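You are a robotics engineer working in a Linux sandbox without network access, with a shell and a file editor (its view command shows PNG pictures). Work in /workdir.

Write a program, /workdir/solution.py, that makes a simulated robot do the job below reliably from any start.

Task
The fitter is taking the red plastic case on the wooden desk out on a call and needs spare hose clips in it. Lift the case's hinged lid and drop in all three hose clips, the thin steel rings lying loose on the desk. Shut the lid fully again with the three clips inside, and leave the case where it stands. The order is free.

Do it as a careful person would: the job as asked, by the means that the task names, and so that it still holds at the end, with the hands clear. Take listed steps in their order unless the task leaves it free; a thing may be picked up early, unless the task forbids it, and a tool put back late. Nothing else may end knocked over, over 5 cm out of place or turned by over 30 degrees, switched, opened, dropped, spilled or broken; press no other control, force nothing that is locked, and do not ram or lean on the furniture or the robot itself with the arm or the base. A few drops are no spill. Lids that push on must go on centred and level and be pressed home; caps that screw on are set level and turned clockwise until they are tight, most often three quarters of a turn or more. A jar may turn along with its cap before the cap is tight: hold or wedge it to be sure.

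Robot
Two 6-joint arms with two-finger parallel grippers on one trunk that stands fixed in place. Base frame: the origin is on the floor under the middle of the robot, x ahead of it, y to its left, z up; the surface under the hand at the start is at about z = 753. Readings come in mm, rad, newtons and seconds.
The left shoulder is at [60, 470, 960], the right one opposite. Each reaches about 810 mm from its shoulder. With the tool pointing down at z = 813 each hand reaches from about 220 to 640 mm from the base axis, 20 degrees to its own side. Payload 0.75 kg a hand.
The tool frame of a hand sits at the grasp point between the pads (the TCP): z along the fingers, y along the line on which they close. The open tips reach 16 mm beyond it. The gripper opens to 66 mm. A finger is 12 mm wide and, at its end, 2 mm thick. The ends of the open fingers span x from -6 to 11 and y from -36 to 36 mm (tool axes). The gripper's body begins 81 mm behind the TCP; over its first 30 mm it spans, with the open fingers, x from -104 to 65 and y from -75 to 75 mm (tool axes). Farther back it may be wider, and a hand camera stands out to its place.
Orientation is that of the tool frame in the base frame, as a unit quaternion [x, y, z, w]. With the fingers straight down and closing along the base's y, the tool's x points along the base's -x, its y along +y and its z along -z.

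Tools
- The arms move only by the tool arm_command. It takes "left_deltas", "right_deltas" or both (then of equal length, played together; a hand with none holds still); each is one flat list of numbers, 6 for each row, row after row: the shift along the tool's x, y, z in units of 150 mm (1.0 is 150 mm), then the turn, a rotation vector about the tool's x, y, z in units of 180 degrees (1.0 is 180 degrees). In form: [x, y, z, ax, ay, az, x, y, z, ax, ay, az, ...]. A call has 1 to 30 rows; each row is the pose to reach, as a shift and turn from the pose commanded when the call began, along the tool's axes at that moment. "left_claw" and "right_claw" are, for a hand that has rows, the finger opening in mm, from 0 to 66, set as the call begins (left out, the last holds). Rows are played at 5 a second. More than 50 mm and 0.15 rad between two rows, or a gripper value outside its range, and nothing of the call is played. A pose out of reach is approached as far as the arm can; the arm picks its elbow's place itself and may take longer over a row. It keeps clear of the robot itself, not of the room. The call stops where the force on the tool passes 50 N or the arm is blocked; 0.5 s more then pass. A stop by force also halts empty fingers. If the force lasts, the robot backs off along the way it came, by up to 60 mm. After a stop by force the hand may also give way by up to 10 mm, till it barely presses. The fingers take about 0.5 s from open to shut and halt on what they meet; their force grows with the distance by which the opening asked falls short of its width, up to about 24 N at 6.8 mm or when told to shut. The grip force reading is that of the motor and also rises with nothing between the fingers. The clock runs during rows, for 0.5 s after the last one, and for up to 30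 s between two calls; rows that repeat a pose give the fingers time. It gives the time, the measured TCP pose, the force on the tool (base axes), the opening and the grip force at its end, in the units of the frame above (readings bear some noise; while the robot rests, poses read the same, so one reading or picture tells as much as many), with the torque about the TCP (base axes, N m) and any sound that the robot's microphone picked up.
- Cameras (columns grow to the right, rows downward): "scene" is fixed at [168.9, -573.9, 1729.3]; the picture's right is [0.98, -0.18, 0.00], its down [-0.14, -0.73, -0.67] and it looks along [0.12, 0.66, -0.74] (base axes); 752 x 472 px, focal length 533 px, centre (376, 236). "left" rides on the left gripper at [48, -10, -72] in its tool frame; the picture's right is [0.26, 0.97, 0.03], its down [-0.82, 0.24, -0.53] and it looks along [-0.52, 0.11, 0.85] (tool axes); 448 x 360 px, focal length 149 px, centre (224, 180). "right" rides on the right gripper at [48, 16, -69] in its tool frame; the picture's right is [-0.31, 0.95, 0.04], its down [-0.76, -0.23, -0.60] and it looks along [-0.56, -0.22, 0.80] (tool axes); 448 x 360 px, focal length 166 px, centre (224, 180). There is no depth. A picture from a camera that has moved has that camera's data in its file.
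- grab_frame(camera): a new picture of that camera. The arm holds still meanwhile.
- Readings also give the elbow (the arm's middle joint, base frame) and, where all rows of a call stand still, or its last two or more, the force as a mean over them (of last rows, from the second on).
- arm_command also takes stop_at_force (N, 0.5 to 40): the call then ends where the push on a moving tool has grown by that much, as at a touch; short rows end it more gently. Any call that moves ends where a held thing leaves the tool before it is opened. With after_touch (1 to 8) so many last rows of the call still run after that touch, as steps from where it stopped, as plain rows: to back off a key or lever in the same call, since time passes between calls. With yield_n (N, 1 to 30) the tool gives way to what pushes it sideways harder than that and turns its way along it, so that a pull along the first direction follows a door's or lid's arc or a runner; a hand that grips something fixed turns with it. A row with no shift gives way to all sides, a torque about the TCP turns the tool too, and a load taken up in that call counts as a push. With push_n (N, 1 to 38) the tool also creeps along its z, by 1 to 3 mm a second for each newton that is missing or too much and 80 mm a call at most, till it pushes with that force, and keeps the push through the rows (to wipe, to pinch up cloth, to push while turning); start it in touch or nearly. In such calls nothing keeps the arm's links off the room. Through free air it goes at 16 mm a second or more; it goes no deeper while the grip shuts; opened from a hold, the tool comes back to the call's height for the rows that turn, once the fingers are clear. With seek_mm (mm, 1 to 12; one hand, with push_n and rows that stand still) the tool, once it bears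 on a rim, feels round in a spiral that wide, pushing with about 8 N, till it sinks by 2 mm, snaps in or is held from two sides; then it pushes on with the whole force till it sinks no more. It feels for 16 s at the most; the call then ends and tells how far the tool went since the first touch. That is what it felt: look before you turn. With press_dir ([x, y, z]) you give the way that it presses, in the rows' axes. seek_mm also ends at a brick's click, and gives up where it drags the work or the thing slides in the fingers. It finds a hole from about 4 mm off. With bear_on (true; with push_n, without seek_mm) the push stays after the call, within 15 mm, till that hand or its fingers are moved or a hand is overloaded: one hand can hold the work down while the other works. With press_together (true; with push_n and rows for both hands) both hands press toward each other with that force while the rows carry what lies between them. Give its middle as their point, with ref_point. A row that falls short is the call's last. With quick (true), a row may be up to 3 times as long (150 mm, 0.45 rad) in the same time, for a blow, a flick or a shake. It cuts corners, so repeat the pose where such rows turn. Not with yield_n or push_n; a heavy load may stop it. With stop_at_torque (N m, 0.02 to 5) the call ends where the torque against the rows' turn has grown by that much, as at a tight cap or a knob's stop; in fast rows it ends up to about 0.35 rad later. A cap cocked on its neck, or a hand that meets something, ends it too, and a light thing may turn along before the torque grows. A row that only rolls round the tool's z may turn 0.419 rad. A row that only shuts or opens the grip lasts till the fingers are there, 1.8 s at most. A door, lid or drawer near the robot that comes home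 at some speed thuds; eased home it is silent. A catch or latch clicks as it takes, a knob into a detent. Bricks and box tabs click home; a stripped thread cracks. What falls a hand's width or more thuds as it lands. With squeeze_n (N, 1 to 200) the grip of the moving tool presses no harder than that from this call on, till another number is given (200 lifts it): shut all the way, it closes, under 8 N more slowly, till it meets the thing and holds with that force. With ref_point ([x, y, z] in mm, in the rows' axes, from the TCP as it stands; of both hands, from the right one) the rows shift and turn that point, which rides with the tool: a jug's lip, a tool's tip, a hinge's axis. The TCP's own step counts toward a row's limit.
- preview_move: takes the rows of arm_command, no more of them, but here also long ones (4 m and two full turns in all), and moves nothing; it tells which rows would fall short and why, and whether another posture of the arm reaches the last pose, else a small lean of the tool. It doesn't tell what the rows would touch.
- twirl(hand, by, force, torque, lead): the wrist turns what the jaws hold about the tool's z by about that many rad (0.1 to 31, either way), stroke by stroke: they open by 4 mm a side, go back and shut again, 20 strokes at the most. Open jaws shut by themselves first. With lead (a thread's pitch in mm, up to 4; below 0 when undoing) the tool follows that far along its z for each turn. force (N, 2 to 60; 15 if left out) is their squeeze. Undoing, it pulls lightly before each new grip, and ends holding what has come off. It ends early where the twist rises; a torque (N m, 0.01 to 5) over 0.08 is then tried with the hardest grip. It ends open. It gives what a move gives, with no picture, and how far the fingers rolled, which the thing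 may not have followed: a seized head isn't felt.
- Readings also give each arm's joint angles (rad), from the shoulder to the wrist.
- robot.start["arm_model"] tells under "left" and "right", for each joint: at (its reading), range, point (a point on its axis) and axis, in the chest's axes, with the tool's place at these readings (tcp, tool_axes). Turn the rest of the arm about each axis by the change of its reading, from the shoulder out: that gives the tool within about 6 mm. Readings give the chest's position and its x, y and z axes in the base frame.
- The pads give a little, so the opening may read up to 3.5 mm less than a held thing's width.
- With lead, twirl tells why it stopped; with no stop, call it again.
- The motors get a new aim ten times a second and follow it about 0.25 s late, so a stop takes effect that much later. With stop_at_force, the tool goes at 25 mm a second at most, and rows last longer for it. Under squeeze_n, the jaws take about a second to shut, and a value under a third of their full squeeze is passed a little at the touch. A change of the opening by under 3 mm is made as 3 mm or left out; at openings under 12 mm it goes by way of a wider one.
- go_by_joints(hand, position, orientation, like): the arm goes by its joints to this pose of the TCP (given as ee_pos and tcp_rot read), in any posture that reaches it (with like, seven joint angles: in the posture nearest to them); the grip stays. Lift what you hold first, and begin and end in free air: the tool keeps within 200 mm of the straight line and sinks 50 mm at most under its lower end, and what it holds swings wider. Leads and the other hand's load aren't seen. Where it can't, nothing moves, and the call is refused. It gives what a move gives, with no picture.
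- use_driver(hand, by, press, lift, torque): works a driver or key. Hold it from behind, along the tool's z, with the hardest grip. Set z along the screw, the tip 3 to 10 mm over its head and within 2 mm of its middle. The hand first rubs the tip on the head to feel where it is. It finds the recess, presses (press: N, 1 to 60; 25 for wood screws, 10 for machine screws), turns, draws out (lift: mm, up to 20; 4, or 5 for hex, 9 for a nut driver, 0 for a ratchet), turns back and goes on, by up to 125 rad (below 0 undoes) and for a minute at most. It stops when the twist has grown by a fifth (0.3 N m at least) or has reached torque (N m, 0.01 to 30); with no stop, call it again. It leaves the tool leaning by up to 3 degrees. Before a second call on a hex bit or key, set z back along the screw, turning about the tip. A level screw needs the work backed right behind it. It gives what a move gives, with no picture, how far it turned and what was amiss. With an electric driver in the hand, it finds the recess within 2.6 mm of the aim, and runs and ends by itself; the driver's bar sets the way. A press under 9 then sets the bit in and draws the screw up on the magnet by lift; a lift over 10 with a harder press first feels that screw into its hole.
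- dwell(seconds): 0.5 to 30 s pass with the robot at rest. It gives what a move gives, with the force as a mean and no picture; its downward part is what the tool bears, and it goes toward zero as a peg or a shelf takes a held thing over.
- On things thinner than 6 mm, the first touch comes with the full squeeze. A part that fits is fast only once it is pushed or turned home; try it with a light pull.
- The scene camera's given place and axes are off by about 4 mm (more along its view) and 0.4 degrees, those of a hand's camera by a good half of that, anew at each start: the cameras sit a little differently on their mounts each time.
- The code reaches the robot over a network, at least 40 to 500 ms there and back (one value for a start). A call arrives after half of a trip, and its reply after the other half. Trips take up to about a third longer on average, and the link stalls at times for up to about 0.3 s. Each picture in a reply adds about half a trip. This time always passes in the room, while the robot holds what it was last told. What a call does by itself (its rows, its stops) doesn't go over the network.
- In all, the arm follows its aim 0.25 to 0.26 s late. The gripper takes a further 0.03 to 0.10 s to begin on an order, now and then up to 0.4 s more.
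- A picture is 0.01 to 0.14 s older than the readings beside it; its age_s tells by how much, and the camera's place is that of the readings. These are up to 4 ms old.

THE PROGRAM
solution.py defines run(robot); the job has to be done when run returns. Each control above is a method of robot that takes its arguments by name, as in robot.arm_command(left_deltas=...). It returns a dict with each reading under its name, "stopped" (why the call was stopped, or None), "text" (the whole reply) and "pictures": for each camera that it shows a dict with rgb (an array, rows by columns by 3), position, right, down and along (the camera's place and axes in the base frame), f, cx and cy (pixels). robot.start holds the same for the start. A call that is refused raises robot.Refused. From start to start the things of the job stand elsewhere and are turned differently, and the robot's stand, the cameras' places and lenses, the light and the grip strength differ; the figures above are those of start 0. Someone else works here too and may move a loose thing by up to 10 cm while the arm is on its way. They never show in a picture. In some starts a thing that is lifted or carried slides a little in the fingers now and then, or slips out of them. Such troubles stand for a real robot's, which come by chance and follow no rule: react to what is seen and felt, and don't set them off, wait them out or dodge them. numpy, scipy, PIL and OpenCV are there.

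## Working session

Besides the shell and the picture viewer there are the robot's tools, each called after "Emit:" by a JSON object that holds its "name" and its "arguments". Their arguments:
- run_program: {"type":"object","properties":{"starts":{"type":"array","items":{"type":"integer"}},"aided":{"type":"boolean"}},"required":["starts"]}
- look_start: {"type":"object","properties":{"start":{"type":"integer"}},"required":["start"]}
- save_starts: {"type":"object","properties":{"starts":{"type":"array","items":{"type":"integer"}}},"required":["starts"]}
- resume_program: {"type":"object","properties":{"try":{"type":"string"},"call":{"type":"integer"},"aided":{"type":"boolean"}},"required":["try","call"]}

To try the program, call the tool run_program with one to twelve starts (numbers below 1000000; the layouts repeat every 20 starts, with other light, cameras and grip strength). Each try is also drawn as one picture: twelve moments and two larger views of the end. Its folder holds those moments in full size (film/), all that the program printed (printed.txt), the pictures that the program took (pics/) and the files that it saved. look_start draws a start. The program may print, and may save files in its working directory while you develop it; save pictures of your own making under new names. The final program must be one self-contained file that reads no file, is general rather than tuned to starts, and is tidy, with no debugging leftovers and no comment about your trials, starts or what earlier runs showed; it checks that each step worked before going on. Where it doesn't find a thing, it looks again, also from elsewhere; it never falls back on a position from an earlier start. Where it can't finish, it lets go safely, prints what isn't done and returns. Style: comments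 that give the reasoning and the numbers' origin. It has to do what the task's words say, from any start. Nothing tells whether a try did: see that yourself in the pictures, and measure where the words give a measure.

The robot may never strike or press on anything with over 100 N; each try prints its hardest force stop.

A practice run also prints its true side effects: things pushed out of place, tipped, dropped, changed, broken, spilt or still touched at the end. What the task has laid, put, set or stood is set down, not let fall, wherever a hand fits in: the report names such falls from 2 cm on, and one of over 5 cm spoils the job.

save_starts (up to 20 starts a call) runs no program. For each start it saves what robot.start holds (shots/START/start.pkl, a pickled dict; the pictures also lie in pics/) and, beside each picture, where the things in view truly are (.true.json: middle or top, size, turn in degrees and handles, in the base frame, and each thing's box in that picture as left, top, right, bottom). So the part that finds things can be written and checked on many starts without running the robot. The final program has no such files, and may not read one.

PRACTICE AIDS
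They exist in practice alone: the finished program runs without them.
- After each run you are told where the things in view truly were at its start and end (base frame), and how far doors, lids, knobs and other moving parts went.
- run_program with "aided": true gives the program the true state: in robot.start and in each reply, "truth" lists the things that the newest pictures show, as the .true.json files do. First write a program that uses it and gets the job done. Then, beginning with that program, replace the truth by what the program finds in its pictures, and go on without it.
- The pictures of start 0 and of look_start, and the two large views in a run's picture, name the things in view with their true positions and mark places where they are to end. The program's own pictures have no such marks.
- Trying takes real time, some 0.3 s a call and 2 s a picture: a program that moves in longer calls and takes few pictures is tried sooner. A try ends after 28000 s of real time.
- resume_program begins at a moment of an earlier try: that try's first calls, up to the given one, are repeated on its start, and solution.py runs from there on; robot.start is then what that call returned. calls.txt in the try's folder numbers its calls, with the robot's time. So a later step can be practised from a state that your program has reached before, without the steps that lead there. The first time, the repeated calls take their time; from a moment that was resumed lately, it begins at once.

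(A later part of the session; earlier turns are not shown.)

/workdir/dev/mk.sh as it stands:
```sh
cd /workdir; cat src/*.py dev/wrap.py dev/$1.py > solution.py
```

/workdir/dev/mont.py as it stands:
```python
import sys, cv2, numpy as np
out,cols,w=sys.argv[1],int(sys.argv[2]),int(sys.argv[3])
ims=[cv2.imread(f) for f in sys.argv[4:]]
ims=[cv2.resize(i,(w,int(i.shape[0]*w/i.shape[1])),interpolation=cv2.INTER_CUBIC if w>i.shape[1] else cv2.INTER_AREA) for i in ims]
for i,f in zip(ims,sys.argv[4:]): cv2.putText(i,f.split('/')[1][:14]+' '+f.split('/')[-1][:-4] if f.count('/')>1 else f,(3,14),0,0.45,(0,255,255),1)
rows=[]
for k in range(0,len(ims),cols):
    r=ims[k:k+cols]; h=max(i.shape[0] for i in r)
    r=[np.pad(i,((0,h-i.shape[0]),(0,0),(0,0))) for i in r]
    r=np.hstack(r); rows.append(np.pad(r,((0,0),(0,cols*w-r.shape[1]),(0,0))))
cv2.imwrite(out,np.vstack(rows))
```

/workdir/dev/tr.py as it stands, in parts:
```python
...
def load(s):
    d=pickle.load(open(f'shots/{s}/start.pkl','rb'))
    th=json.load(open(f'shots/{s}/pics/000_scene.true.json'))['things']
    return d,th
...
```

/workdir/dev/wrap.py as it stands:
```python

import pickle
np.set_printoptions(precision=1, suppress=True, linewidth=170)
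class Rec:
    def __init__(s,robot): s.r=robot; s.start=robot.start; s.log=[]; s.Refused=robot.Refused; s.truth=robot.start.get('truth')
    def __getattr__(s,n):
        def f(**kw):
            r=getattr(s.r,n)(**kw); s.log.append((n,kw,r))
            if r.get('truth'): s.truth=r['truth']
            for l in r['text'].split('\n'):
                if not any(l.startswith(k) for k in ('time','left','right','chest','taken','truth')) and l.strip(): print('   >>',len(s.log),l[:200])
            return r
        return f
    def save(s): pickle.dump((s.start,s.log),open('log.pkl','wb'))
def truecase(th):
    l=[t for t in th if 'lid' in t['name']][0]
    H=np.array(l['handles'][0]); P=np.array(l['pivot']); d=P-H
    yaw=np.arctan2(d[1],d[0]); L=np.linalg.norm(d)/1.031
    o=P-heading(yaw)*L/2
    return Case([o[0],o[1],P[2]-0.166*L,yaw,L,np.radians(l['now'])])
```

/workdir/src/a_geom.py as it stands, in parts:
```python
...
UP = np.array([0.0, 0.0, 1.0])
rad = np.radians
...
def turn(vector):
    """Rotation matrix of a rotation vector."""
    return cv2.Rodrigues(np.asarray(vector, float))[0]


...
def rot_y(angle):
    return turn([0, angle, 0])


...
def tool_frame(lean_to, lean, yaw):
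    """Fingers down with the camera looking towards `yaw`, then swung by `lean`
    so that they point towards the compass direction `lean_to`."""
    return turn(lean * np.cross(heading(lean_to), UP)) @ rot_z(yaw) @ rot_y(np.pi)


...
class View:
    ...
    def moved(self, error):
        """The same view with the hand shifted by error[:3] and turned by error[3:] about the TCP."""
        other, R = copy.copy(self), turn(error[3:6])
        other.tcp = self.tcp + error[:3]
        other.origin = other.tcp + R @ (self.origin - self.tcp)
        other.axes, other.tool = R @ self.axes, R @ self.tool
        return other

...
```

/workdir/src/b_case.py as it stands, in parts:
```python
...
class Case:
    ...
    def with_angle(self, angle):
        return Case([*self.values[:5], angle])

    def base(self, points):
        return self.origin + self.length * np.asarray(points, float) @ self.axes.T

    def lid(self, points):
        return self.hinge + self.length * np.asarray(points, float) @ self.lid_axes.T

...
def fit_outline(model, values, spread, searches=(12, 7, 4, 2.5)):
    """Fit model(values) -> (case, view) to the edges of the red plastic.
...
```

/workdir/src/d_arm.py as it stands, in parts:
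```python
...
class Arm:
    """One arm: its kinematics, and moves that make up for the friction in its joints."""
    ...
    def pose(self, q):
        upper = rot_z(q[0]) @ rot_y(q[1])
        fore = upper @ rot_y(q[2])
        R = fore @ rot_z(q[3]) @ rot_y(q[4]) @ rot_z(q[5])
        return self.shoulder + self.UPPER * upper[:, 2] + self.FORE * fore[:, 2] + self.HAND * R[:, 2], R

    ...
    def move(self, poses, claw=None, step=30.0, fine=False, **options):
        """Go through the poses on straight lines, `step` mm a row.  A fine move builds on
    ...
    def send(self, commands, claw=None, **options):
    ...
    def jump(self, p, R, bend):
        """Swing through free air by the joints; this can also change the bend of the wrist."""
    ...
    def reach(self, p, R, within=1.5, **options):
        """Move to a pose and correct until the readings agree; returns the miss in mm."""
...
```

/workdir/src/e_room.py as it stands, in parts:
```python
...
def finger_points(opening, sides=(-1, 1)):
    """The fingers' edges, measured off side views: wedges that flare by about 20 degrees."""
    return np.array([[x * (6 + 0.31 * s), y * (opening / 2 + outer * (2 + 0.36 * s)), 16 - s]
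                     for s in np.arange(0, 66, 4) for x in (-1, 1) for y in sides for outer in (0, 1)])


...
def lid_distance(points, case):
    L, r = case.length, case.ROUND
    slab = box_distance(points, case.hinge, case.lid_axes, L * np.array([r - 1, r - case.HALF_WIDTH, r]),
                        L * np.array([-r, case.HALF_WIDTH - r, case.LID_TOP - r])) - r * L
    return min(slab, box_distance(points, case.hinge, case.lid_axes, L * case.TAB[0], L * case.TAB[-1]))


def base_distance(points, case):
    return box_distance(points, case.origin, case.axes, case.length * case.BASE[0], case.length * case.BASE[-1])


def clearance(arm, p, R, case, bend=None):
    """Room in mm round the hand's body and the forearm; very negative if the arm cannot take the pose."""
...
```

Emit:
{"name": "run_program", "arguments": {"starts": [2,5,7,8,9,11,13,14,17,26,21], "aided": true}}

```text
start 2: the program ran to its end; ended at 32 s after 22 calls; force stops 0; side effects: tool case lid is still touched; picture: runs/013_start2/film.png
truly, at the start (base frame, mm): tool case lid middle [490.0, -46.0, 824.0], turned to -0.0 degrees (shut 0.0, open 60.0); hose clip middle [302.0, -221.0, 750.0], turned 46.0 degrees; hose clip middle [519.0, 290.0, 750.0], turned 109.0 degrees; hose clip middle [346.0, -393.0, 750.0], turned 71.0 degrees
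truly, at the end (base frame, mm): tool case lid middle [493.0, -43.0, 835.0], turned to 0.2 degrees (shut 0.0, open 60.0); hose clip middle [302.0, -221.0, 750.0], turned 46.0 degrees; hose clip middle [519.0, 290.0, 750.0], turned 109.0 degrees; hose clip middle [346.0, -393.0, 750.0], turned 71.0 degrees; threading die middle [380.0, -30.0, 773.0], turned -100.0 degrees; threading die middle [385.0, 40.0, 773.0], turned -101.0 degrees; threading die middle [368.0, -98.0, 773.0], turned -100.0 degrees; red tool case middle [491.0, -42.0, 783.0], turned -97.0 degrees
truly, parts that move: tool case lid turns from 0 (shut) to 60 (open) degrees: -0 at the start, -0 to 0.2 on the way, 0.2 at the end
FORK left 70 85 13
   fit [-11.3  -8.4  13.1] [-2.9 -4.2 -5.3  0.2] share 0.98
   fit [-12.1 -11.1  12.7] [-2.6 -4.8 -5.4  0.1] share 0.94
in 0.9 [ 4.3 -8.9 25.1] [-2.8  1.2  1.4]
[(-9, 13), (-3, 13), (2, 15), (2, 20), (3, 25), (4, 27), (10, 24), (15, 27), (21, 25), (25, 24)]
  TRUE end [ 1.9  3.  -1.   0.2] 3

start 5: the program ran to its end; ended at 25 s after 20 calls; force stops 0; side effects: tool case lid is still touched; picture: runs/013_start5/film.png
truly, at the start (base frame, mm): tool case lid middle [550.0, 103.0, 819.0], turned to -0.0 degrees (shut 0.0, open 60.0); hose clip middle [385.0, -115.0, 746.0], turned 148.0 degrees; hose clip middle [374.0, 427.0, 746.0], turned 162.0 degrees; hose clip middle [639.0, -259.0, 746.0], turned -57.0 degrees
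truly, at the end (base frame, mm): tool case lid middle [553.0, 105.0, 839.0], turned to 6.6 degrees (shut 0.0, open 60.0); hose clip middle [385.0, -115.0, 746.0], turned 148.0 degrees; hose clip middle [374.0, 427.0, 746.0], turned 162.0 degrees; hose clip middle [639.0, -259.0, 746.0], turned -57.0 degrees; threading die middle [442.0, 95.0, 753.0], turned -88.0 degrees; threading die middle [434.0, 162.0, 753.0], turned -90.0 degrees; threading die middle [445.0, 27.0, 753.0], turned -88.0 degrees; red tool case middle [550.0, 105.0, 769.0], turned -85.0 degrees; threading die middle [555.0, 37.0, 753.0], turned -84.0 degrees; threading die middle [666.0, 45.0, 753.0], turned -90.0 degrees
truly, parts that move: tool case lid turns from 0 (shut) to 60 (open) degrees: -0 at the start, -0 to 6.6 on the way, 6.6 at the end
FORK left 70 85 12
   fit [-16.9  -6.3  -1.9] [ 1.6 -1.  -3.4  0.3] share 0.97
   fit [-18.7  -8.7  -6.3] [ 1.7 -2.7 -3.5 -0.2] share 0.87
in 2.6 [ 6.  -3.2 15.7] [-2.7  1.4  1.5]
[(-9, 15), (-3, 15), (-1, 20), (-1, 23), (4, 23), (16, 18), (22, 20), (28, 19), (34, 19), (41, 17)]
  TRUE end [-1.2  1.8 -0.6  6.6] 0

start 7: the program ran to its end; ended at 29 s after 22 calls; force stops 0; side effects: tool case lid is still touched; picture: runs/013_start7/film.png
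truly, at the start (base frame, mm): tool case lid middle [494.0, 46.0, 831.0], turned to -0.0 degrees (shut 0.0, open 60.0); hose clip middle [417.0, -229.0, 756.0], turned 68.0 degrees; hose clip middle [496.0, 212.0, 756.0], turned 104.0 degrees; hose clip middle [495.0, -169.0, 756.0], turned -32.0 degrees
truly, at the end (base frame, mm): tool case lid middle [500.0, 50.0, 847.0], turned to 0.2 degrees (shut 0.0, open 60.0); hose clip middle [417.0, -229.0, 756.0], turned 68.0 degrees; hose clip middle [496.0, 212.0, 756.0], turned 104.0 degrees; hose clip middle [495.0, -169.0, 756.0], turned -32.0 degrees; threading die middle [383.0, 48.0, 788.0], turned -92.0 degrees; threading die middle [380.0, 118.0, 788.0], turned -94.0 degrees; threading die middle [381.0, -22.0, 788.0], turned -92.0 degrees; red tool case middle [496.0, 50.0, 795.0], turned -89.0 degrees; threading die middle [495.0, -20.0, 778.0], turned -88.0 degrees
truly, parts that move: tool case lid turns from 0 (shut) to 60 (open) degrees: -0 at the start, -0 to 0.2 on the way, 0.2 at the end
FORK left 75 80 12
   fit [-9.4  0.5  4.6] [-0.4  1.1 -1.4  0.3] share 0.98
   fit [-12.3  -0.3  -5.5] [-0.7 -4.7 -2.4 -1. ] share 0.84
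in 2.6 [10.8 -4.3 26.4] [-2.7  1.1  1.4]
[(-10, 15), (-7, 18), (-7, 23), (-6, 29), (-2, 29), (3, 30), (10, 29), (15, 29), (21, 28), (26, 28)]
  TRUE end [ 3.9  3.4 -1.1  0.2] 5

start 8: the program ran to its end; ended at 23 s after 21 calls; force stops 0; side effects: tool case lid is still touched; picture: runs/013_start8/film.png
truly, at the start (base frame, mm): tool case lid middle [497.0, 40.0, 823.0], turned to -0.0 degrees (shut 0.0, open 60.0); hose clip middle [420.0, -189.0, 757.0], turned 125.0 degrees; hose clip middle [528.0, 189.0, 757.0], turned -84.0 degrees; hose clip middle [479.0, -320.0, 757.0], turned -121.0 degrees
truly, at the end (base frame, mm): tool case lid middle [501.0, 42.0, 834.0], turned to 0.1 degrees (shut 0.0, open 60.0); hose clip middle [420.0, -189.0, 757.0], turned 125.0 degrees; hose clip middle [528.0, 189.0, 757.0], turned -84.0 degrees; hose clip middle [479.0, -320.0, 757.0], turned -121.0 degrees; threading die middle [400.0, 58.0, 780.0], turned -102.0 degrees; threading die middle [408.0, 120.0, 780.0], turned -104.0 degrees; red tool case middle [499.0, 42.0, 788.0], turned -100.0 degrees; threading die middle [487.0, -19.0, 773.0], turned -98.0 degrees
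truly, parts that move: tool case lid turns from 0 (shut) to 60 (open) degrees: -0 at the start, -0 to 0.1 on the way, 0.1 at the end
FORK left 70 85 10
   fit [-13.5   1.8   1.8] [ 1.4  0.5 -1.2  0.3] share 0.98
   fit [-14.2   1.8   0.9] [ 1.3  0.4 -1.5  0.1] share 0.98
in 2.6 [ 2.9 -3.1 18.1] [-2.4  1.4  1.5]
[(-10, 16), (-4, 13), (2, 15), (5, 17), (6, 23), (7, 26), (13, 25), (18, 26), (23, 26), (28, 25)]
  TRUE end [ 2.9  2.  -0.7  0.1] 4

start 9: the program ran to its end; ended at 24 s after 20 calls; force stops 0; side effects: tool case lid is still touched; picture: runs/013_start9/film.png
truly, at the start (base frame, mm): tool case lid middle [526.0, 107.0, 823.0], turned to -0.0 degrees (shut 0.0, open 60.0); hose clip middle [479.0, -280.0, 750.0], turned 174.0 degrees; hose clip middle [431.0, 450.0, 750.0], turned -16.0 degrees; hose clip middle [541.0, -271.0, 750.0], turned -133.0 degrees
truly, at the end (base frame, mm): tool case lid middle [533.0, 109.0, 839.0], turned to 0.1 degrees (shut 0.0, open 60.0); hose clip middle [479.0, -280.0, 750.0], turned 174.0 degrees; hose clip middle [431.0, 450.0, 750.0], turned -16.0 degrees; hose clip middle [541.0, -271.0, 750.0], turned -133.0 degrees; threading die middle [422.0, 96.0, 783.0], turned -86.0 degrees; threading die middle [411.0, 162.0, 783.0], turned -88.0 degrees; threading die middle [427.0, 29.0, 783.0], turned -86.0 degrees; red tool case middle [529.0, 109.0, 789.0], turned -84.0 degrees; threading die middle [535.0, 42.0, 773.0], turned -82.0 degrees
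truly, parts that move: tool case lid turns from 0 (shut) to 60 (open) degrees: -0 at the start, -0 to 0.1 on the way, 0.1 at the end
FORK left 70 85 12
   fit [ 5.  12.4  2.2] [-0.8  2.4  3.6  0.3] share 0.92
   fit [ 3.8 13.9 -1. ] [-0.2  0.   3.2 -0.2] share 0.88
in 2.5 [ 1.5 -2.7  2.5] [-2.8  1.4  1.5]
[(-10, 16), (-4, 15), (-1, 19), (-1, 23), (2, 26), (8, 28), (13, 27), (21, 28), (27, 27), (32, 27)]
  TRUE end [ 4.8  1.8 -0.3  0.1] 5

start 11: the program ran to its end; ended at 29 s after 23 calls; force stops 0; side effects: tool case lid is still touched; picture: runs/013_start11/film.png
truly, at the start (base frame, mm): tool case lid middle [507.0, 9.0, 826.0], turned to -0.0 degrees (shut 0.0, open 60.0); hose clip middle [369.0, -218.0, 759.0], turned 95.0 degrees; hose clip middle [583.0, 338.0, 759.0], turned -25.0 degrees; hose clip middle [405.0, -281.0, 759.0], turned -171.0 degrees
truly, at the end (base frame, mm): tool case lid middle [509.0, 10.0, 842.0], turned to 5.6 degrees (shut 0.0, open 60.0); hose clip middle [369.0, -218.0, 759.0], turned 95.0 degrees; hose clip middle [583.0, 338.0, 759.0], turned -25.0 degrees; hose clip middle [405.0, -281.0, 759.0], turned -171.0 degrees; threading die middle [407.0, 5.0, 766.0], turned -91.0 degrees; threading die middle [402.0, 68.0, 766.0], turned -92.0 degrees; threading die middle [407.0, -58.0, 766.0], turned -90.0 degrees; red tool case middle [507.0, 10.0, 780.0], turned -88.0 degrees; threading die middle [509.0, -53.0, 766.0], turned -86.0 degrees; threading die middle [612.0, -50.0, 766.0], turned -93.0 degrees
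truly, parts that move: tool case lid turns from 0 (shut) to 60 (open) degrees: -0 at the start, -0 to 5.6 on the way, 5.6 at the end
FORK left 70 85 11
   fit [-5.7 -4.   4.5] [-1.3  2.2 -1.9  0.2] share 0.97
   fit [-7.4 -3.   2.2] [-1.1  0.  -2.4 -0.2] share 0.84
in 2.0 [ 3.6 -6.7 23.7] [-2.9  1.2  1.5]
[(-12, 14), (-5, 15), (1, 15), (1, 18), (7, 19), (14, 18), (18, 19), (24, 18), (29, 17), (35, 18)]
  TRUE end [-0.1  0.4 -0.2  5.6] 0

start 13: the program ran to its end; ended at 26 s after 20 calls; force stops 0; side effects: tool case lid is still touched; picture: runs/013_start13/film.png
truly, at the start (base frame, mm): tool case lid middle [494.0, 125.0, 821.0], turned to -0.0 degrees (shut 0.0, open 60.0); hose clip middle [462.0, -239.0, 756.0], turned -71.0 degrees; hose clip middle [426.0, 437.0, 756.0], turned 74.0 degrees; hose clip middle [462.0, -136.0, 756.0], turned 177.0 degrees
truly, at the end (base frame, mm): tool case lid middle [497.0, 126.0, 831.0], turned to 0.1 degrees (shut 0.0, open 60.0); hose clip middle [462.0, -239.0, 756.0], turned -71.0 degrees; hose clip middle [426.0, 437.0, 756.0], turned 74.0 degrees; hose clip middle [462.0, -136.0, 756.0], turned 177.0 degrees; threading die middle [397.0, 129.0, 778.0], turned -95.0 degrees; threading die middle [396.0, 190.0, 778.0], turned -96.0 degrees; red tool case middle [495.0, 126.0, 786.0], turned -92.0 degrees
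truly, parts that move: tool case lid turns from 0 (shut) to 60 (open) degrees: -0 at the start, -0 to 0.1 on the way, 0.1 at the end
FORK left 70 85 10
   fit [-13.1  -7.9  -0.5] [ 1.7 -0.3 -5.3  0.5] share 0.95
   fit [-18.6  -7.2   1.2] [ 2.1 -0.4 -4.6  0.5] share 0.85
in 2.5 [ 3.7 -2.2 11.8] [-2.5  1.5  1.6]
[(-10, 17), (-3, 15), (2, 17), (8, 18), (8, 22), (9, 28), (14, 27), (20, 27), (24, 25), (29, 26)]
  TRUE end [ 0.9  1.  -0.4  0.1] 4

start 14: the program ran to its end; ended at 27 s after 21 calls; force stops 0; side effects: tool case lid is still touched; picture: runs/013_start14/film.png
truly, at the start (base frame, mm): tool case lid middle [490.0, -12.0, 826.0], turned to -0.0 degrees (shut 0.0, open 60.0); hose clip middle [294.0, -339.0, 753.0], turned -88.0 degrees; hose clip middle [417.0, 299.0, 753.0], turned -12.0 degrees; hose clip middle [455.0, -204.0, 753.0], turned -61.0 degrees
truly, at the end (base frame, mm): tool case lid middle [493.0, -10.0, 841.0], turned to 0.1 degrees (shut 0.0, open 60.0); hose clip middle [294.0, -339.0, 753.0], turned -88.0 degrees; hose clip middle [417.0, 299.0, 753.0], turned -12.0 degrees; hose clip middle [455.0, -204.0, 753.0], turned -61.0 degrees; threading die middle [382.0, 14.0, 783.0], turned -106.0 degrees; threading die middle [394.0, 81.0, 783.0], turned -107.0 degrees; threading die middle [364.0, -52.0, 783.0], turned -105.0 degrees; red tool case middle [489.0, -9.0, 791.0], turned -103.0 degrees; threading die middle [505.0, 59.0, 774.0], turned -106.0 degrees; threading die middle [472.0, -75.0, 774.0], turned -101.0 degrees; threading die middle [609.0, 35.0, 765.0], turned -102.0 degrees
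truly, parts that move: tool case lid turns from 0 (shut) to 60 (open) degrees: -0 at the start, -0 to 0.1 on the way, 0.1 at the end
FORK left 70 85 12
   fit [11.5  2.3  9.5] [-2.  -1.2  1.3  0.2] share 0.98
   fit [11.8  1.9  3.1] [-2.8 -4.5  0.6 -0.5] share 0.93
in 1.7 [ 6.1 -4.2 19.6] [-2.4  1.2  1.4]
[(-10, 13), (-4, 14), (-3, 20), (-3, 24), (0, 27), (6, 28), (12, 27), (17, 26), (23, 26), (29, 25)]
  TRUE end [ 0.5  2.2 -0.4  0.1] 5

start 17: the program ran to its end; ended at 25 s after 21 calls; force stops 0; side effects: tool case lid is still touched; picture: runs/013_start17/film.png
truly, at the start (base frame, mm): tool case lid middle [541.0, 61.0, 829.0], turned to -0.0 degrees (shut 0.0, open 60.0); hose clip middle [518.0, -267.0, 761.0], turned 124.0 degrees; hose clip middle [412.0, 309.0, 761.0], turned 50.0 degrees; hose clip middle [386.0, -192.0, 761.0], turned -20.0 degrees
truly, at the end (base frame, mm): tool case lid middle [544.0, 64.0, 842.0], turned to 0.2 degrees (shut 0.0, open 60.0); hose clip middle [518.0, -267.0, 761.0], turned 124.0 degrees; hose clip middle [412.0, 309.0, 761.0], turned 50.0 degrees; hose clip middle [386.0, -192.0, 761.0], turned -20.0 degrees; threading die middle [439.0, 69.0, 789.0], turned -96.0 degrees; threading die middle [439.0, 133.0, 789.0], turned -98.0 degrees; threading die middle [433.0, 6.0, 789.0], turned -96.0 degrees; red tool case middle [541.0, 64.0, 795.0], turned -93.0 degrees; threading die middle [544.0, 129.0, 780.0], turned -97.0 degrees; threading die middle [536.0, 1.0, 781.0], turned -92.0 degrees; threading die middle [644.0, 124.0, 772.0], turned -92.0 degrees
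truly, parts that move: tool case lid turns from 0 (shut) to 60 (open) degrees: -0 at the start, -0 to 0.2 on the way, 0.2 at the end
FORK left 70 85 11
   fit [13.3  6.2  5.6] [-2.3  2.3  3.3  0.3] share 0.97
   fit [12.7  8.7  5.3] [-1.7  1.   2.9  0.1] share 0.85
in 3.0 [ 4.2 -3.7 19.3] [-2.5  1.3  1.5]
[(-10, 16), (-4, 15), (-1, 19), (-1, 24), (0, 27), (7, 26), (13, 26), (16, 24), (22, 25), (26, 23)]
  TRUE end [ 0.6  3.  -1.   0.2] 5

start 26: the program ran to its end; ended at 30 s after 23 calls; force stops 0; side effects: tool case lid is still touched; picture: runs/013_start26/film.png
truly, at the start (base frame, mm): tool case lid middle [466.0, 40.0, 829.0], turned to -0.0 degrees (shut 0.0, open 60.0); hose clip middle [383.0, -311.0, 755.0], turned 157.0 degrees; hose clip middle [320.0, 237.0, 755.0], turned 25.0 degrees; hose clip middle [517.0, -170.0, 755.0], turned 106.0 degrees
truly, at the end (base frame, mm): tool case lid middle [473.0, 41.0, 840.0], turned to 0.1 degrees (shut 0.0, open 60.0); hose clip middle [320.0, 237.0, 755.0], turned 25.0 degrees; hose clip middle [517.0, -170.0, 755.0], turned 106.0 degrees; threading die middle [360.0, 35.0, 778.0], turned -90.0 degrees; threading die middle [361.0, -34.0, 778.0], turned -90.0 degrees; threading die middle [354.0, 104.0, 778.0], turned -92.0 degrees; red tool case middle [471.0, 41.0, 789.0], turned -87.0 degrees
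truly, parts that move: tool case lid turns from 0 (shut) to 60 (open) degrees: -0 at the start, -0 to 0.1 on the way, 0.1 at the end
FORK right 80 80 7
   fit [-6.1 -4.2  1.4] [-1.1 -0.1  0.   0.5] share 0.95
   fit [-10.   -7.5  -3.2] [-1.6 -4.3  0.4 -0.4] share 0.80
in 3.8 [12.7  6.2 33.9] [ 2.6  1.1 -1.3]
[(-10, 14), (-4, 14), (1, 16), (1, 20), (1, 24), (1, 26), (6, 27), (11, 26), (16, 26), (21, 25)]
  TRUE end [5.4 1.  0.  0.1] 3

start 21: the program ran to its end; ended at 25 s after 22 calls; force stops 0; side effects: tool case lid is still touched; picture: runs/013_start21/film.png
truly, at the start (base frame, mm): tool case lid middle [557.0, -49.0, 827.0], turned to -0.0 degrees (shut 0.0, open 60.0); hose clip middle [356.0, -373.0, 752.0], turned -177.0 degrees; hose clip middle [426.0, 232.0, 752.0], turned -13.0 degrees; hose clip middle [519.0, -263.0, 752.0], turned -112.0 degrees
truly, at the end (base frame, mm): tool case lid middle [561.0, -52.0, 837.0], turned to 0.1 degrees (shut 0.0, open 60.0); hose clip middle [356.0, -373.0, 752.0], turned -177.0 degrees; hose clip middle [426.0, 232.0, 752.0], turned -13.0 degrees; hose clip middle [519.0, -263.0, 752.0], turned -112.0 degrees; threading die middle [447.0, -46.0, 775.0], turned -96.0 degrees; threading die middle [440.0, -115.0, 775.0], turned -96.0 degrees; threading die middle [448.0, 24.0, 775.0], turned -98.0 degrees; red tool case middle [559.0, -51.0, 786.0], turned -93.0 degrees; threading die middle [553.0, -121.0, 769.0], turned -92.0 degrees; threading die middle [667.0, -129.0, 763.0], turned -98.0 degrees
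truly, parts that move: tool case lid turns from 0 (shut) to 60 (open) degrees: -0 at the start, -0 to 0.1 on the way, 0.1 at the end
FORK right 70 85 13
   fit [-3.8  0.2  6.1] [1.  2.6 1.1 0.2] share 0.97
   fit [-2.5  0.2  3.7] [ 1.4  2.1  1.8 -0. ] share 0.91
in 0.9 [ 4.1  7.2 23.1] [ 2.8  1.3 -1.6]
[(-10, 16), (-3, 14), (3, 15), (3, 18), (3, 25), (4, 27), (7, 31), (12, 31), (18, 30), (24, 30)]
  TRUE end [ 1.5 -2.4  0.8  0.1] 3
```

```bash
cd /workdir && python3 - <<'E'
import pickle
for run in ('013_start7','013_start5','013_start11'):
    s,log=pickle.load(open(f'runs/{run}/log.pkl','rb'))
    for n,kw,r in log:
        t=[t for t in r.get('truth',[]) if 'case' in t['name']]
        if len(t)==2: print(run,t); break
E
cat > dev/fk.py <<'E'
def fork_pose(case,side,grip,spot,gap=0.0,depth=16.0):
    psi,tau=grip; h=-side*psi
    R=case.lid_axes@tool_frame(h,tau,h+side*np.pi/2)
    return case.lid(spot)-gap*case.lid_axes[:,2]-R@np.array([0,side*33,16-depth]),R
def room(A,case,pose):
    p,R=pose
    return min(clearance(A,p,R,case,1),base_distance(p+finger_points(66)@R.T,case)+6,lid_distance(p+finger_points(66,[-A.side])@R.T,case)+4)
def tabspot(case,side,inward=0): return [case.TAB_FRONT+(4+inward)/case.length,side*case.TAB_HALF,case.TAB_UNDER]
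E
cat dev/fk.py > dev/e10.py; cat >> dev/e10.py <<'E'
def run(robot):
    rb=Rec(robot); rd=dict(robot.start); case=truecase(rb.truth); c0=case
    arms=[Arm(rb,rd,n) for n in ('left','right')]
    def true():
        c=truecase(rb.truth); b=[t for t in rb.truth if t['name']=='red tool case' and 'tilt' in t]
        return (c.values-c0.values*[1,1,1,1,1,0])[[0,1,3,5]]*[1,1,57.3,57.3],b and b[0]['tilt']
    try:
        out=[]
        for A in arms:
            for psi in range(50,81,5):
                for tau in range(60,86,5):
                    g=(rad(psi),rad(tau))
                    m=min(room(A,k,fork_pose(k,A.side,g,tabspot(k,A.side),gap)) for k,gap in [(case,10)]+[(case.with_angle(rad(a)),0) for a in (15,)])
                    out.append((min(m,12)+.1*tau+0.01*A.side*case.lid([-1,0,0])[1],m,psi,tau,A))
        _,m,psi,tau,A=max(out,key=lambda o:o[0]); g=(rad(psi),rad(tau)); B=[a for a in arms if a is not A][0]
        for X in arms:
            if abs(X.p[1])<400: X.jump(np.array([300,470*X.side,1158.]),rot_y(np.pi),1)
            X.err=np.zeros(6)
        def look(X,tag=None):
            v=X.look()
            x,sh=fit_outline(lambda e:(case.with_angle(e[6]),v.moved(e)),[*X.err,0],[10,10,10,.07,.07,.07,.03],(25,14,7,4,2.5))
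            X.err=x[:6]; w=v.moved(x[:6]); tip=(w.tcp+w.tool@np.array([0,X.side*34,16])-case.base([-.5,X.side*case.HALF_WIDTH,case.RIM]))@case.axes*[1,-X.side,1]
            if tag: print(tag,'sh %.2f ang %.1f'%(sh,np.degrees(x[6])),'tip',tip,'FB',rd[B.name+'_wrist_force'],'FA',rd[A.name+'_wrist_force'],'true',*true())
            return tip
        def cmd(X,pose): return pose[0]-X.err[:3],turn(-X.err[3:])@pose[1]
        p,R=fork_pose(case,A.side,g,tabspot(case,A.side),10)
        A.jump(p-R[:,2]*90+UP*200,R,1)
        A.move([(p-R[:,2]*90+UP*60,R)],claw=66); look(A)
        A.reach(*cmd(A,(p-R[:,2]*40,R)),within=3); look(A)
        A.reach(*cmd(A,(p,R)),step=10,within=3)
        A.move([cmd(A,(p+UP*40,R))],step=8)
        print('A up',A.p-cmd(A,(p,R))[0])
        inw=-B.side*case.axes[:,1]
        q,Q=fork_pose(case,B.side,(rad(85),rad(78)),[-.9,B.side*case.HALF_WIDTH,0],0,0)
        B.jump(q-inw*90+UP*200,Q,1)
        B.move([(q-inw*80+UP*60,Q)],claw=66); look(B,'far')
        B.move([cmd(B,(q-inw*25+UP*25,Q))]); look(B,'near')
        B.reach(*cmd(B,(q-inw*5+UP*9,Q)),step=8,within=1.5); tip=look(B,'start')
        p0,R0=B.aim
        for k in range(1,9):
            B.send([(p0+(inw*2.5-UP*2)*(k-1+t),R0) for t in (.33,.67,1)]); look(B,'k%d'%k)
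        p0,R0=B.aim
        for k in range(1,4):
            B.send([(p0-UP*6*(k-1+t),R0) for t in (.5,1)]); look(B,'d%d'%k)
        p0,R0=A.aim
        for k in range(1,3):
            A.send([(p0+UP*8*(k-1+t),R0) for t in (.5,1)]); look(B,'u%d'%k)
    finally: rb.save()
E
sh dev/mk.sh e10
```

```text
013_start7 [{'name': 'tool case lid', 'centre': [494.0, 46.0, 831.0], 'handles': [[300.0, 41.0, 820.0]], 'moves': 'turns', 'axis': [-0.03, 1.0, 0.0], 'pivot': [676.0, 51.0, 811.0], 'now': -0.0, 'shut_open': [0.0, 60.0]}, {'name': 'red tool case', 'centre': [495.0, 46.0, 779.0], 'size': [235.0, 363.0, 59.0], 'yaw': -88.0, 'tilt': 0, 'foot_top_z': [750.0, 809.0]}]
013_start5 [{'name': 'tool case lid', 'centre': [550.0, 103.0, 819.0], 'handles': [[364.0, 85.0, 808.0]], 'moves': 'turns', 'axis': [-0.09, 1.0, 0.0], 'pivot': [726.0, 119.0, 800.0], 'now': -0.0, 'shut_open': [0.0, 60.0]}, {'name': 'red tool case', 'centre': [551.0, 103.0, 769.0], 'size': [227.0, 351.0, 57.0], 'yaw': -85.0, 'tilt': 0, 'foot_top_z': [741.0, 798.0]}]
013_start11 [{'name': 'tool case lid', 'centre': [507.0, 9.0, 826.0], 'handles': [[333.0, 2.0, 816.0]], 'moves': 'turns', 'axis': [-0.04, 1.0, 0.0], 'pivot': [670.0, 16.0, 808.0], 'now': -0.0, 'shut_open': [0.0, 60.0]}, {'name': 'red tool case', 'centre': [507.0, 9.0, 780.0], 'size': [211.0, 325.0, 53.0], 'yaw': -88.0, 'tilt': 0, 'foot_top_z': [753.0, 806.0]}]
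```

Emit:
{"name": "run_program", "arguments": {"starts": [7,21], "aided": true}}

```text
start 7: the program ran to its end; ended at 55 s after 48 calls; force stops 0; side effects: tool case is still touched; tool case lid is still touched; picture: runs/014_start7/film.png
truly, at the start (base frame, mm): tool case lid middle [494.0, 46.0, 831.0], turned to -0.0 degrees (shut 0.0, open 60.0); hose clip middle [417.0, -229.0, 756.0], turned 68.0 degrees; hose clip middle [496.0, 212.0, 756.0], turned 104.0 degrees; hose clip middle [495.0, -169.0, 756.0], turned -32.0 degrees
truly, at the end (base frame, mm): tool case lid middle [500.0, 54.0, 844.0], turned to 4.1 degrees (shut 0.0, open 60.0); hose clip middle [417.0, -229.0, 756.0], turned 68.0 degrees; red tool case top [499.0, 54.0, 755.0], turned -90.0 degrees; hose clip middle [496.0, 212.0, 756.0], turned 104.0 degrees; hose clip middle [495.0, -169.0, 756.0], turned -32.0 degrees; threading die middle [384.0, -16.0, 762.0], turned -93.0 degrees; threading die middle [387.0, 54.0, 762.0], turned -93.0 degrees; threading die middle [384.0, 124.0, 762.0], turned -95.0 degrees; threading die middle [498.0, -16.0, 762.0], turned -89.0 degrees; red tool case middle [499.0, 54.0, 779.0], turned -90.0 degrees; threading die middle [500.0, 56.0, 762.0], turned -92.0 degrees; threading die middle [500.0, 126.0, 762.0], turned -94.0 degrees; threading die middle [613.0, -18.0, 762.0], turned -95.0 degrees; threading die middle [613.0, 53.0, 762.0], turned -92.0 degrees
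truly, parts that move: tool case lid turns from 0 (shut) to 60 (open) degrees: -0 at the start, -0 to 4.1 on the way, 4.1 at the end
A up [-4.4  7.6 11.5]
far sh 0.95 ang -0.1 tip [ 41.9 -86.7  59.5] FB [4.1, 1.1, 7.2] FA [9.3, -8.1, -30.7] true [ 0.9  0.5 -0.2  0.2] 1
near sh 0.97 ang 0.2 tip [ 35.9 -26.9  21.5] FB [-8.9, -7.8, 6.7] FA [9.2, -8.7, -30.5] true [ 0.4  0.5 -0.1  0.2] 1
start sh 0.97 ang 0.2 tip [36.5 -6.4  8.8] FB [8.9, 7.1, -13.2] FA [8.8, -8.1, -31.8] true [ 0.4  0.5 -0.1  0.2] 1
k1 sh 0.96 ang 0.2 tip [36.6 -6.   8.3] FB [1.3, -1.7, -5.6] FA [9.6, -7.6, -30.5] true [ 0.4  0.5 -0.1  0.2] 1
k2 sh 0.97 ang 0.2 tip [35.7 -4.3  8.7] FB [-5.4, -4.8, -1.8] FA [8.7, -7.8, -31.7] true [ 0.4  0.5 -0.1  0.2] 1
k3 sh 0.96 ang 0.2 tip [36.3 -2.7 10.1] FB [-7.9, -9.9, 2.8] FA [8.2, -7.1, -31.5] true [ 0.4  0.5 -0.1  0.3] 1
k4 sh 0.97 ang 0.2 tip [36.5 -2.4  9.4] FB [-12.0, -16.2, 7.1] FA [8.0, -6.1, -29.1] true [ 0.4  1.  -0.3  0.3] 1
k5 sh 0.98 ang 0.2 tip [37.1 -1.8 10.2] FB [-12.3, -16.3, 7.4] FA [6.4, -3.7, -28.7] true [ 0.9  2.4 -0.8  0.3] 1
k6 sh 0.97 ang 0.2 tip [38.3 -2.5  9.8] FB [-12.4, -17.3, 9.8] FA [6.6, -2.6, -29.6] true [ 1.9  3.9 -1.2  0.3] 1
k7 sh 0.97 ang 0.2 tip [39.5 -2.4  8.9] FB [-11.1, -18.8, 11.0] FA [7.0, -1.3, -27.1] true [ 1.9  4.9 -1.2  0.3] 0
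k8 sh 0.96 ang 0.2 tip [40.3 -2.5  7.7] FB [-11.9, -19.6, 10.6] FA [7.1, -1.4, -27.3] true [ 3.9  6.8 -1.8  0.2] 0
d1 sh 0.89 ang 2.8 tip [38.2  1.8  1.5] FB [-8.3, -8.3, 9.4] FA [3.5, -0.5, -17.7] true [ 3.   5.9 -1.5  2.9] 0
d2 sh 0.90 ang 2.9 tip [38.6  1.6 -1.3] FB [-12.1, -14.3, 16.4] FA [-0.9, 3.3, -12.5] true [ 3.   5.9 -1.5  2.9] 0
d3 sh 0.95 ang 2.6 tip [38.6  3.   0.7] FB [-12.3, -16.5, 20.1] FA [-1.1, 2.8, -12.5] true [ 4.   7.3 -1.7  3. ] 0
u1 sh 0.98 ang 3.3 tip [38.4  3.7  0.7] FB [-11.1, -14.3, 20.6] FA [2.1, -1.6, -19.9] true [ 3.8  7.8 -1.8  3.7] 0
u2 sh 0.94 ang 3.1 tip [38.4  6.   0.2] FB [-11.5, -12.9, 19.2] FA [5.7, -5.2, -24.6] true [ 4.2  7.8 -1.8  4.1] 0

start 21: the program ran to its end; ended at 44 s after 46 calls; force stops 0; side effects: tool case is still touched; tool case lid is still touched; picture: runs/014_start21/film.png
truly, at the start (base frame, mm): tool case lid middle [557.0, -49.0, 827.0], turned to -0.0 degrees (shut 0.0, open 60.0); hose clip middle [356.0, -373.0, 752.0], turned -177.0 degrees; hose clip middle [426.0, 232.0, 752.0], turned -13.0 degrees; hose clip middle [519.0, -263.0, 752.0], turned -112.0 degrees
truly, at the end (base frame, mm): tool case lid middle [559.0, -60.0, 828.0], turned to 0.1 degrees (shut 0.0, open 60.0); hose clip middle [356.0, -373.0, 752.0], turned -177.0 degrees; hose clip middle [426.0, 232.0, 752.0], turned -13.0 degrees; hose clip middle [519.0, -263.0, 752.0], turned -112.0 degrees; threading die middle [449.0, -57.0, 759.0], turned -95.0 degrees; threading die middle [444.0, -126.0, 759.0], turned -94.0 degrees; red tool case middle [560.0, -60.0, 776.0], turned -92.0 degrees; threading die middle [561.0, -58.0, 759.0], turned -93.0 degrees; threading die middle [557.0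, -129.0, 759.0], turned -90.0 degrees; threading die middle [671.0, -134.0, 759.0], turned -96.0 degrees; supplier card middle [702.0, 343.0, 747.0], turned -31.0 degrees; small mug middle [787.0, 293.0, 789.0], turned -18.0 degrees
truly, parts that move: tool case lid turns from 0 (shut) to 60 (open) degrees: -0 at the start, -0 to 0.1 on the way, 0.1 at the end; far pedestal top drawer slides from 0 (shut) to 400 (open) mm: 20 at the start, 20 to 20 on the way, 20 at the end
A up [-4.9 -5.5 13.9]
far sh 0.96 ang 0.1 tip [ 36.5 -88.4  55.2] FB [-10.1, 3.9, 5.9] FA [7.1, 6.8, -25.7] true [-1.  -1.   0.3  0.1] 0
near sh 0.95 ang -0.0 tip [ 33.5 -26.   19.6] FB [-9.7, 6.9, 7.0] FA [7.2, 8.5, -26.1] true [-1.  -1.   0.3  0.1] 0
start sh 0.72 ang 1.1 tip [ 35.5 -14.3   7. ] FB [7.5, -4.4, -12.0] FA [6.5, 7.4, -25.7] true [-1.  -1.   0.3  0.1] 0
k1 sh 0.84 ang 1.2 tip [ 36.3 -14.4   3.7] FB [-0.5, 2.0, -7.4] FA [7.2, 6.4, -25.2] true [-1.  -1.   0.3  0.1] 0
k2 sh 0.83 ang 1.4 tip [ 36.4 -13.    5.1] FB [-3.2, 3.2, -4.3] FA [5.7, 7.1, -25.1] true [-1.  -1.   0.3  0.1] 0
k3 sh 0.84 ang 1.4 tip [ 36.6 -12.6   5.6] FB [-8.8, 10.6, 0.7] FA [7.6, 6.1, -24.7] true [-1.  -1.   0.3  0.1] 0
k4 sh 0.83 ang 1.6 tip [ 37.1 -14.2   7.2] FB [-13.2, 15.3, 3.9] FA [6.4, 4.8, -24.7] true [-0.5 -1.5  0.5  0.1] 0
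k5 sh 0.80 ang 1.8 tip [ 38.2 -14.6   7.9] FB [-14.0, 16.8, 7.0] FA [6.6, 4.3, -24.1] true [-0.5 -2.4  0.8  0.1] 0
k6 sh 0.80 ang 1.7 tip [ 38.1 -14.4   7.6] FB [-13.7, 16.1, 7.5] FA [6.3, 2.8, -24.3] true [ 0.5 -3.9  0.9  0. ] 0
k7 sh 0.79 ang 1.7 tip [ 39.  -14.1   6.8] FB [-15.8, 17.3, 9.6] FA [7.9, 3.2, -22.3] true [ 1.5 -6.4  1.4  0. ] 0
k8 sh 0.79 ang 1.6 tip [ 39.2 -13.2   6.1] FB [-14.5, 17.5, 9.7] FA [8.0, 3.2, -22.0] true [ 2.  -7.8  1.9  0. ] 0
d1 sh 0.77 ang 1.3 tip [ 41.8 -11.2   1.4] FB [-11.1, 14.6, 11.4] FA [6.9, 3.3, -22.0] true [ 2.5 -8.8  1.8  0. ] 0
d2 sh 0.85 ang 0.9 tip [43.2 -8.2 -2.1] FB [-10.8, 13.3, 12.3] FA [7.2, 1.9, -22.0] true [ 2.5 -9.3  2.   0. ] 0
d3 sh 0.87 ang 0.7 tip [43.4 -6.4 -5. ] FB [-13.1, 16.0, 15.1] FA [7.3, 2.9, -21.0] true [ 2.5 -9.3  2.   0. ] 0
u1 sh 0.88 ang 0.5 tip [43.1 -4.7 -8. ] FB [-7.8, 9.2, 9.5] FA [11.4, 8.1, -31.7] true [  2.5 -10.3   2.3   0.1] 0
u2 sh 0.88 ang 0.4 tip [42.1 -4.9 -7.9] FB [-8.9, 7.3, 7.3] FA [13.0, 8.6, -40.7] true [  1.5 -10.8   2.5   0.1] 0
```

```bash
cd /workdir && ls runs/014_start21/pics/*left.png | wc -l; python3 dev/mont.py dev/m.png 3 620 $(ls runs/014_start21/pics/*left.png | sed -n '2p;3p;4p;9p;15p') $(ls runs/014_start7/pics/*right.png | sed -n '2p;4p;9p;15p')
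```

```text
17
```

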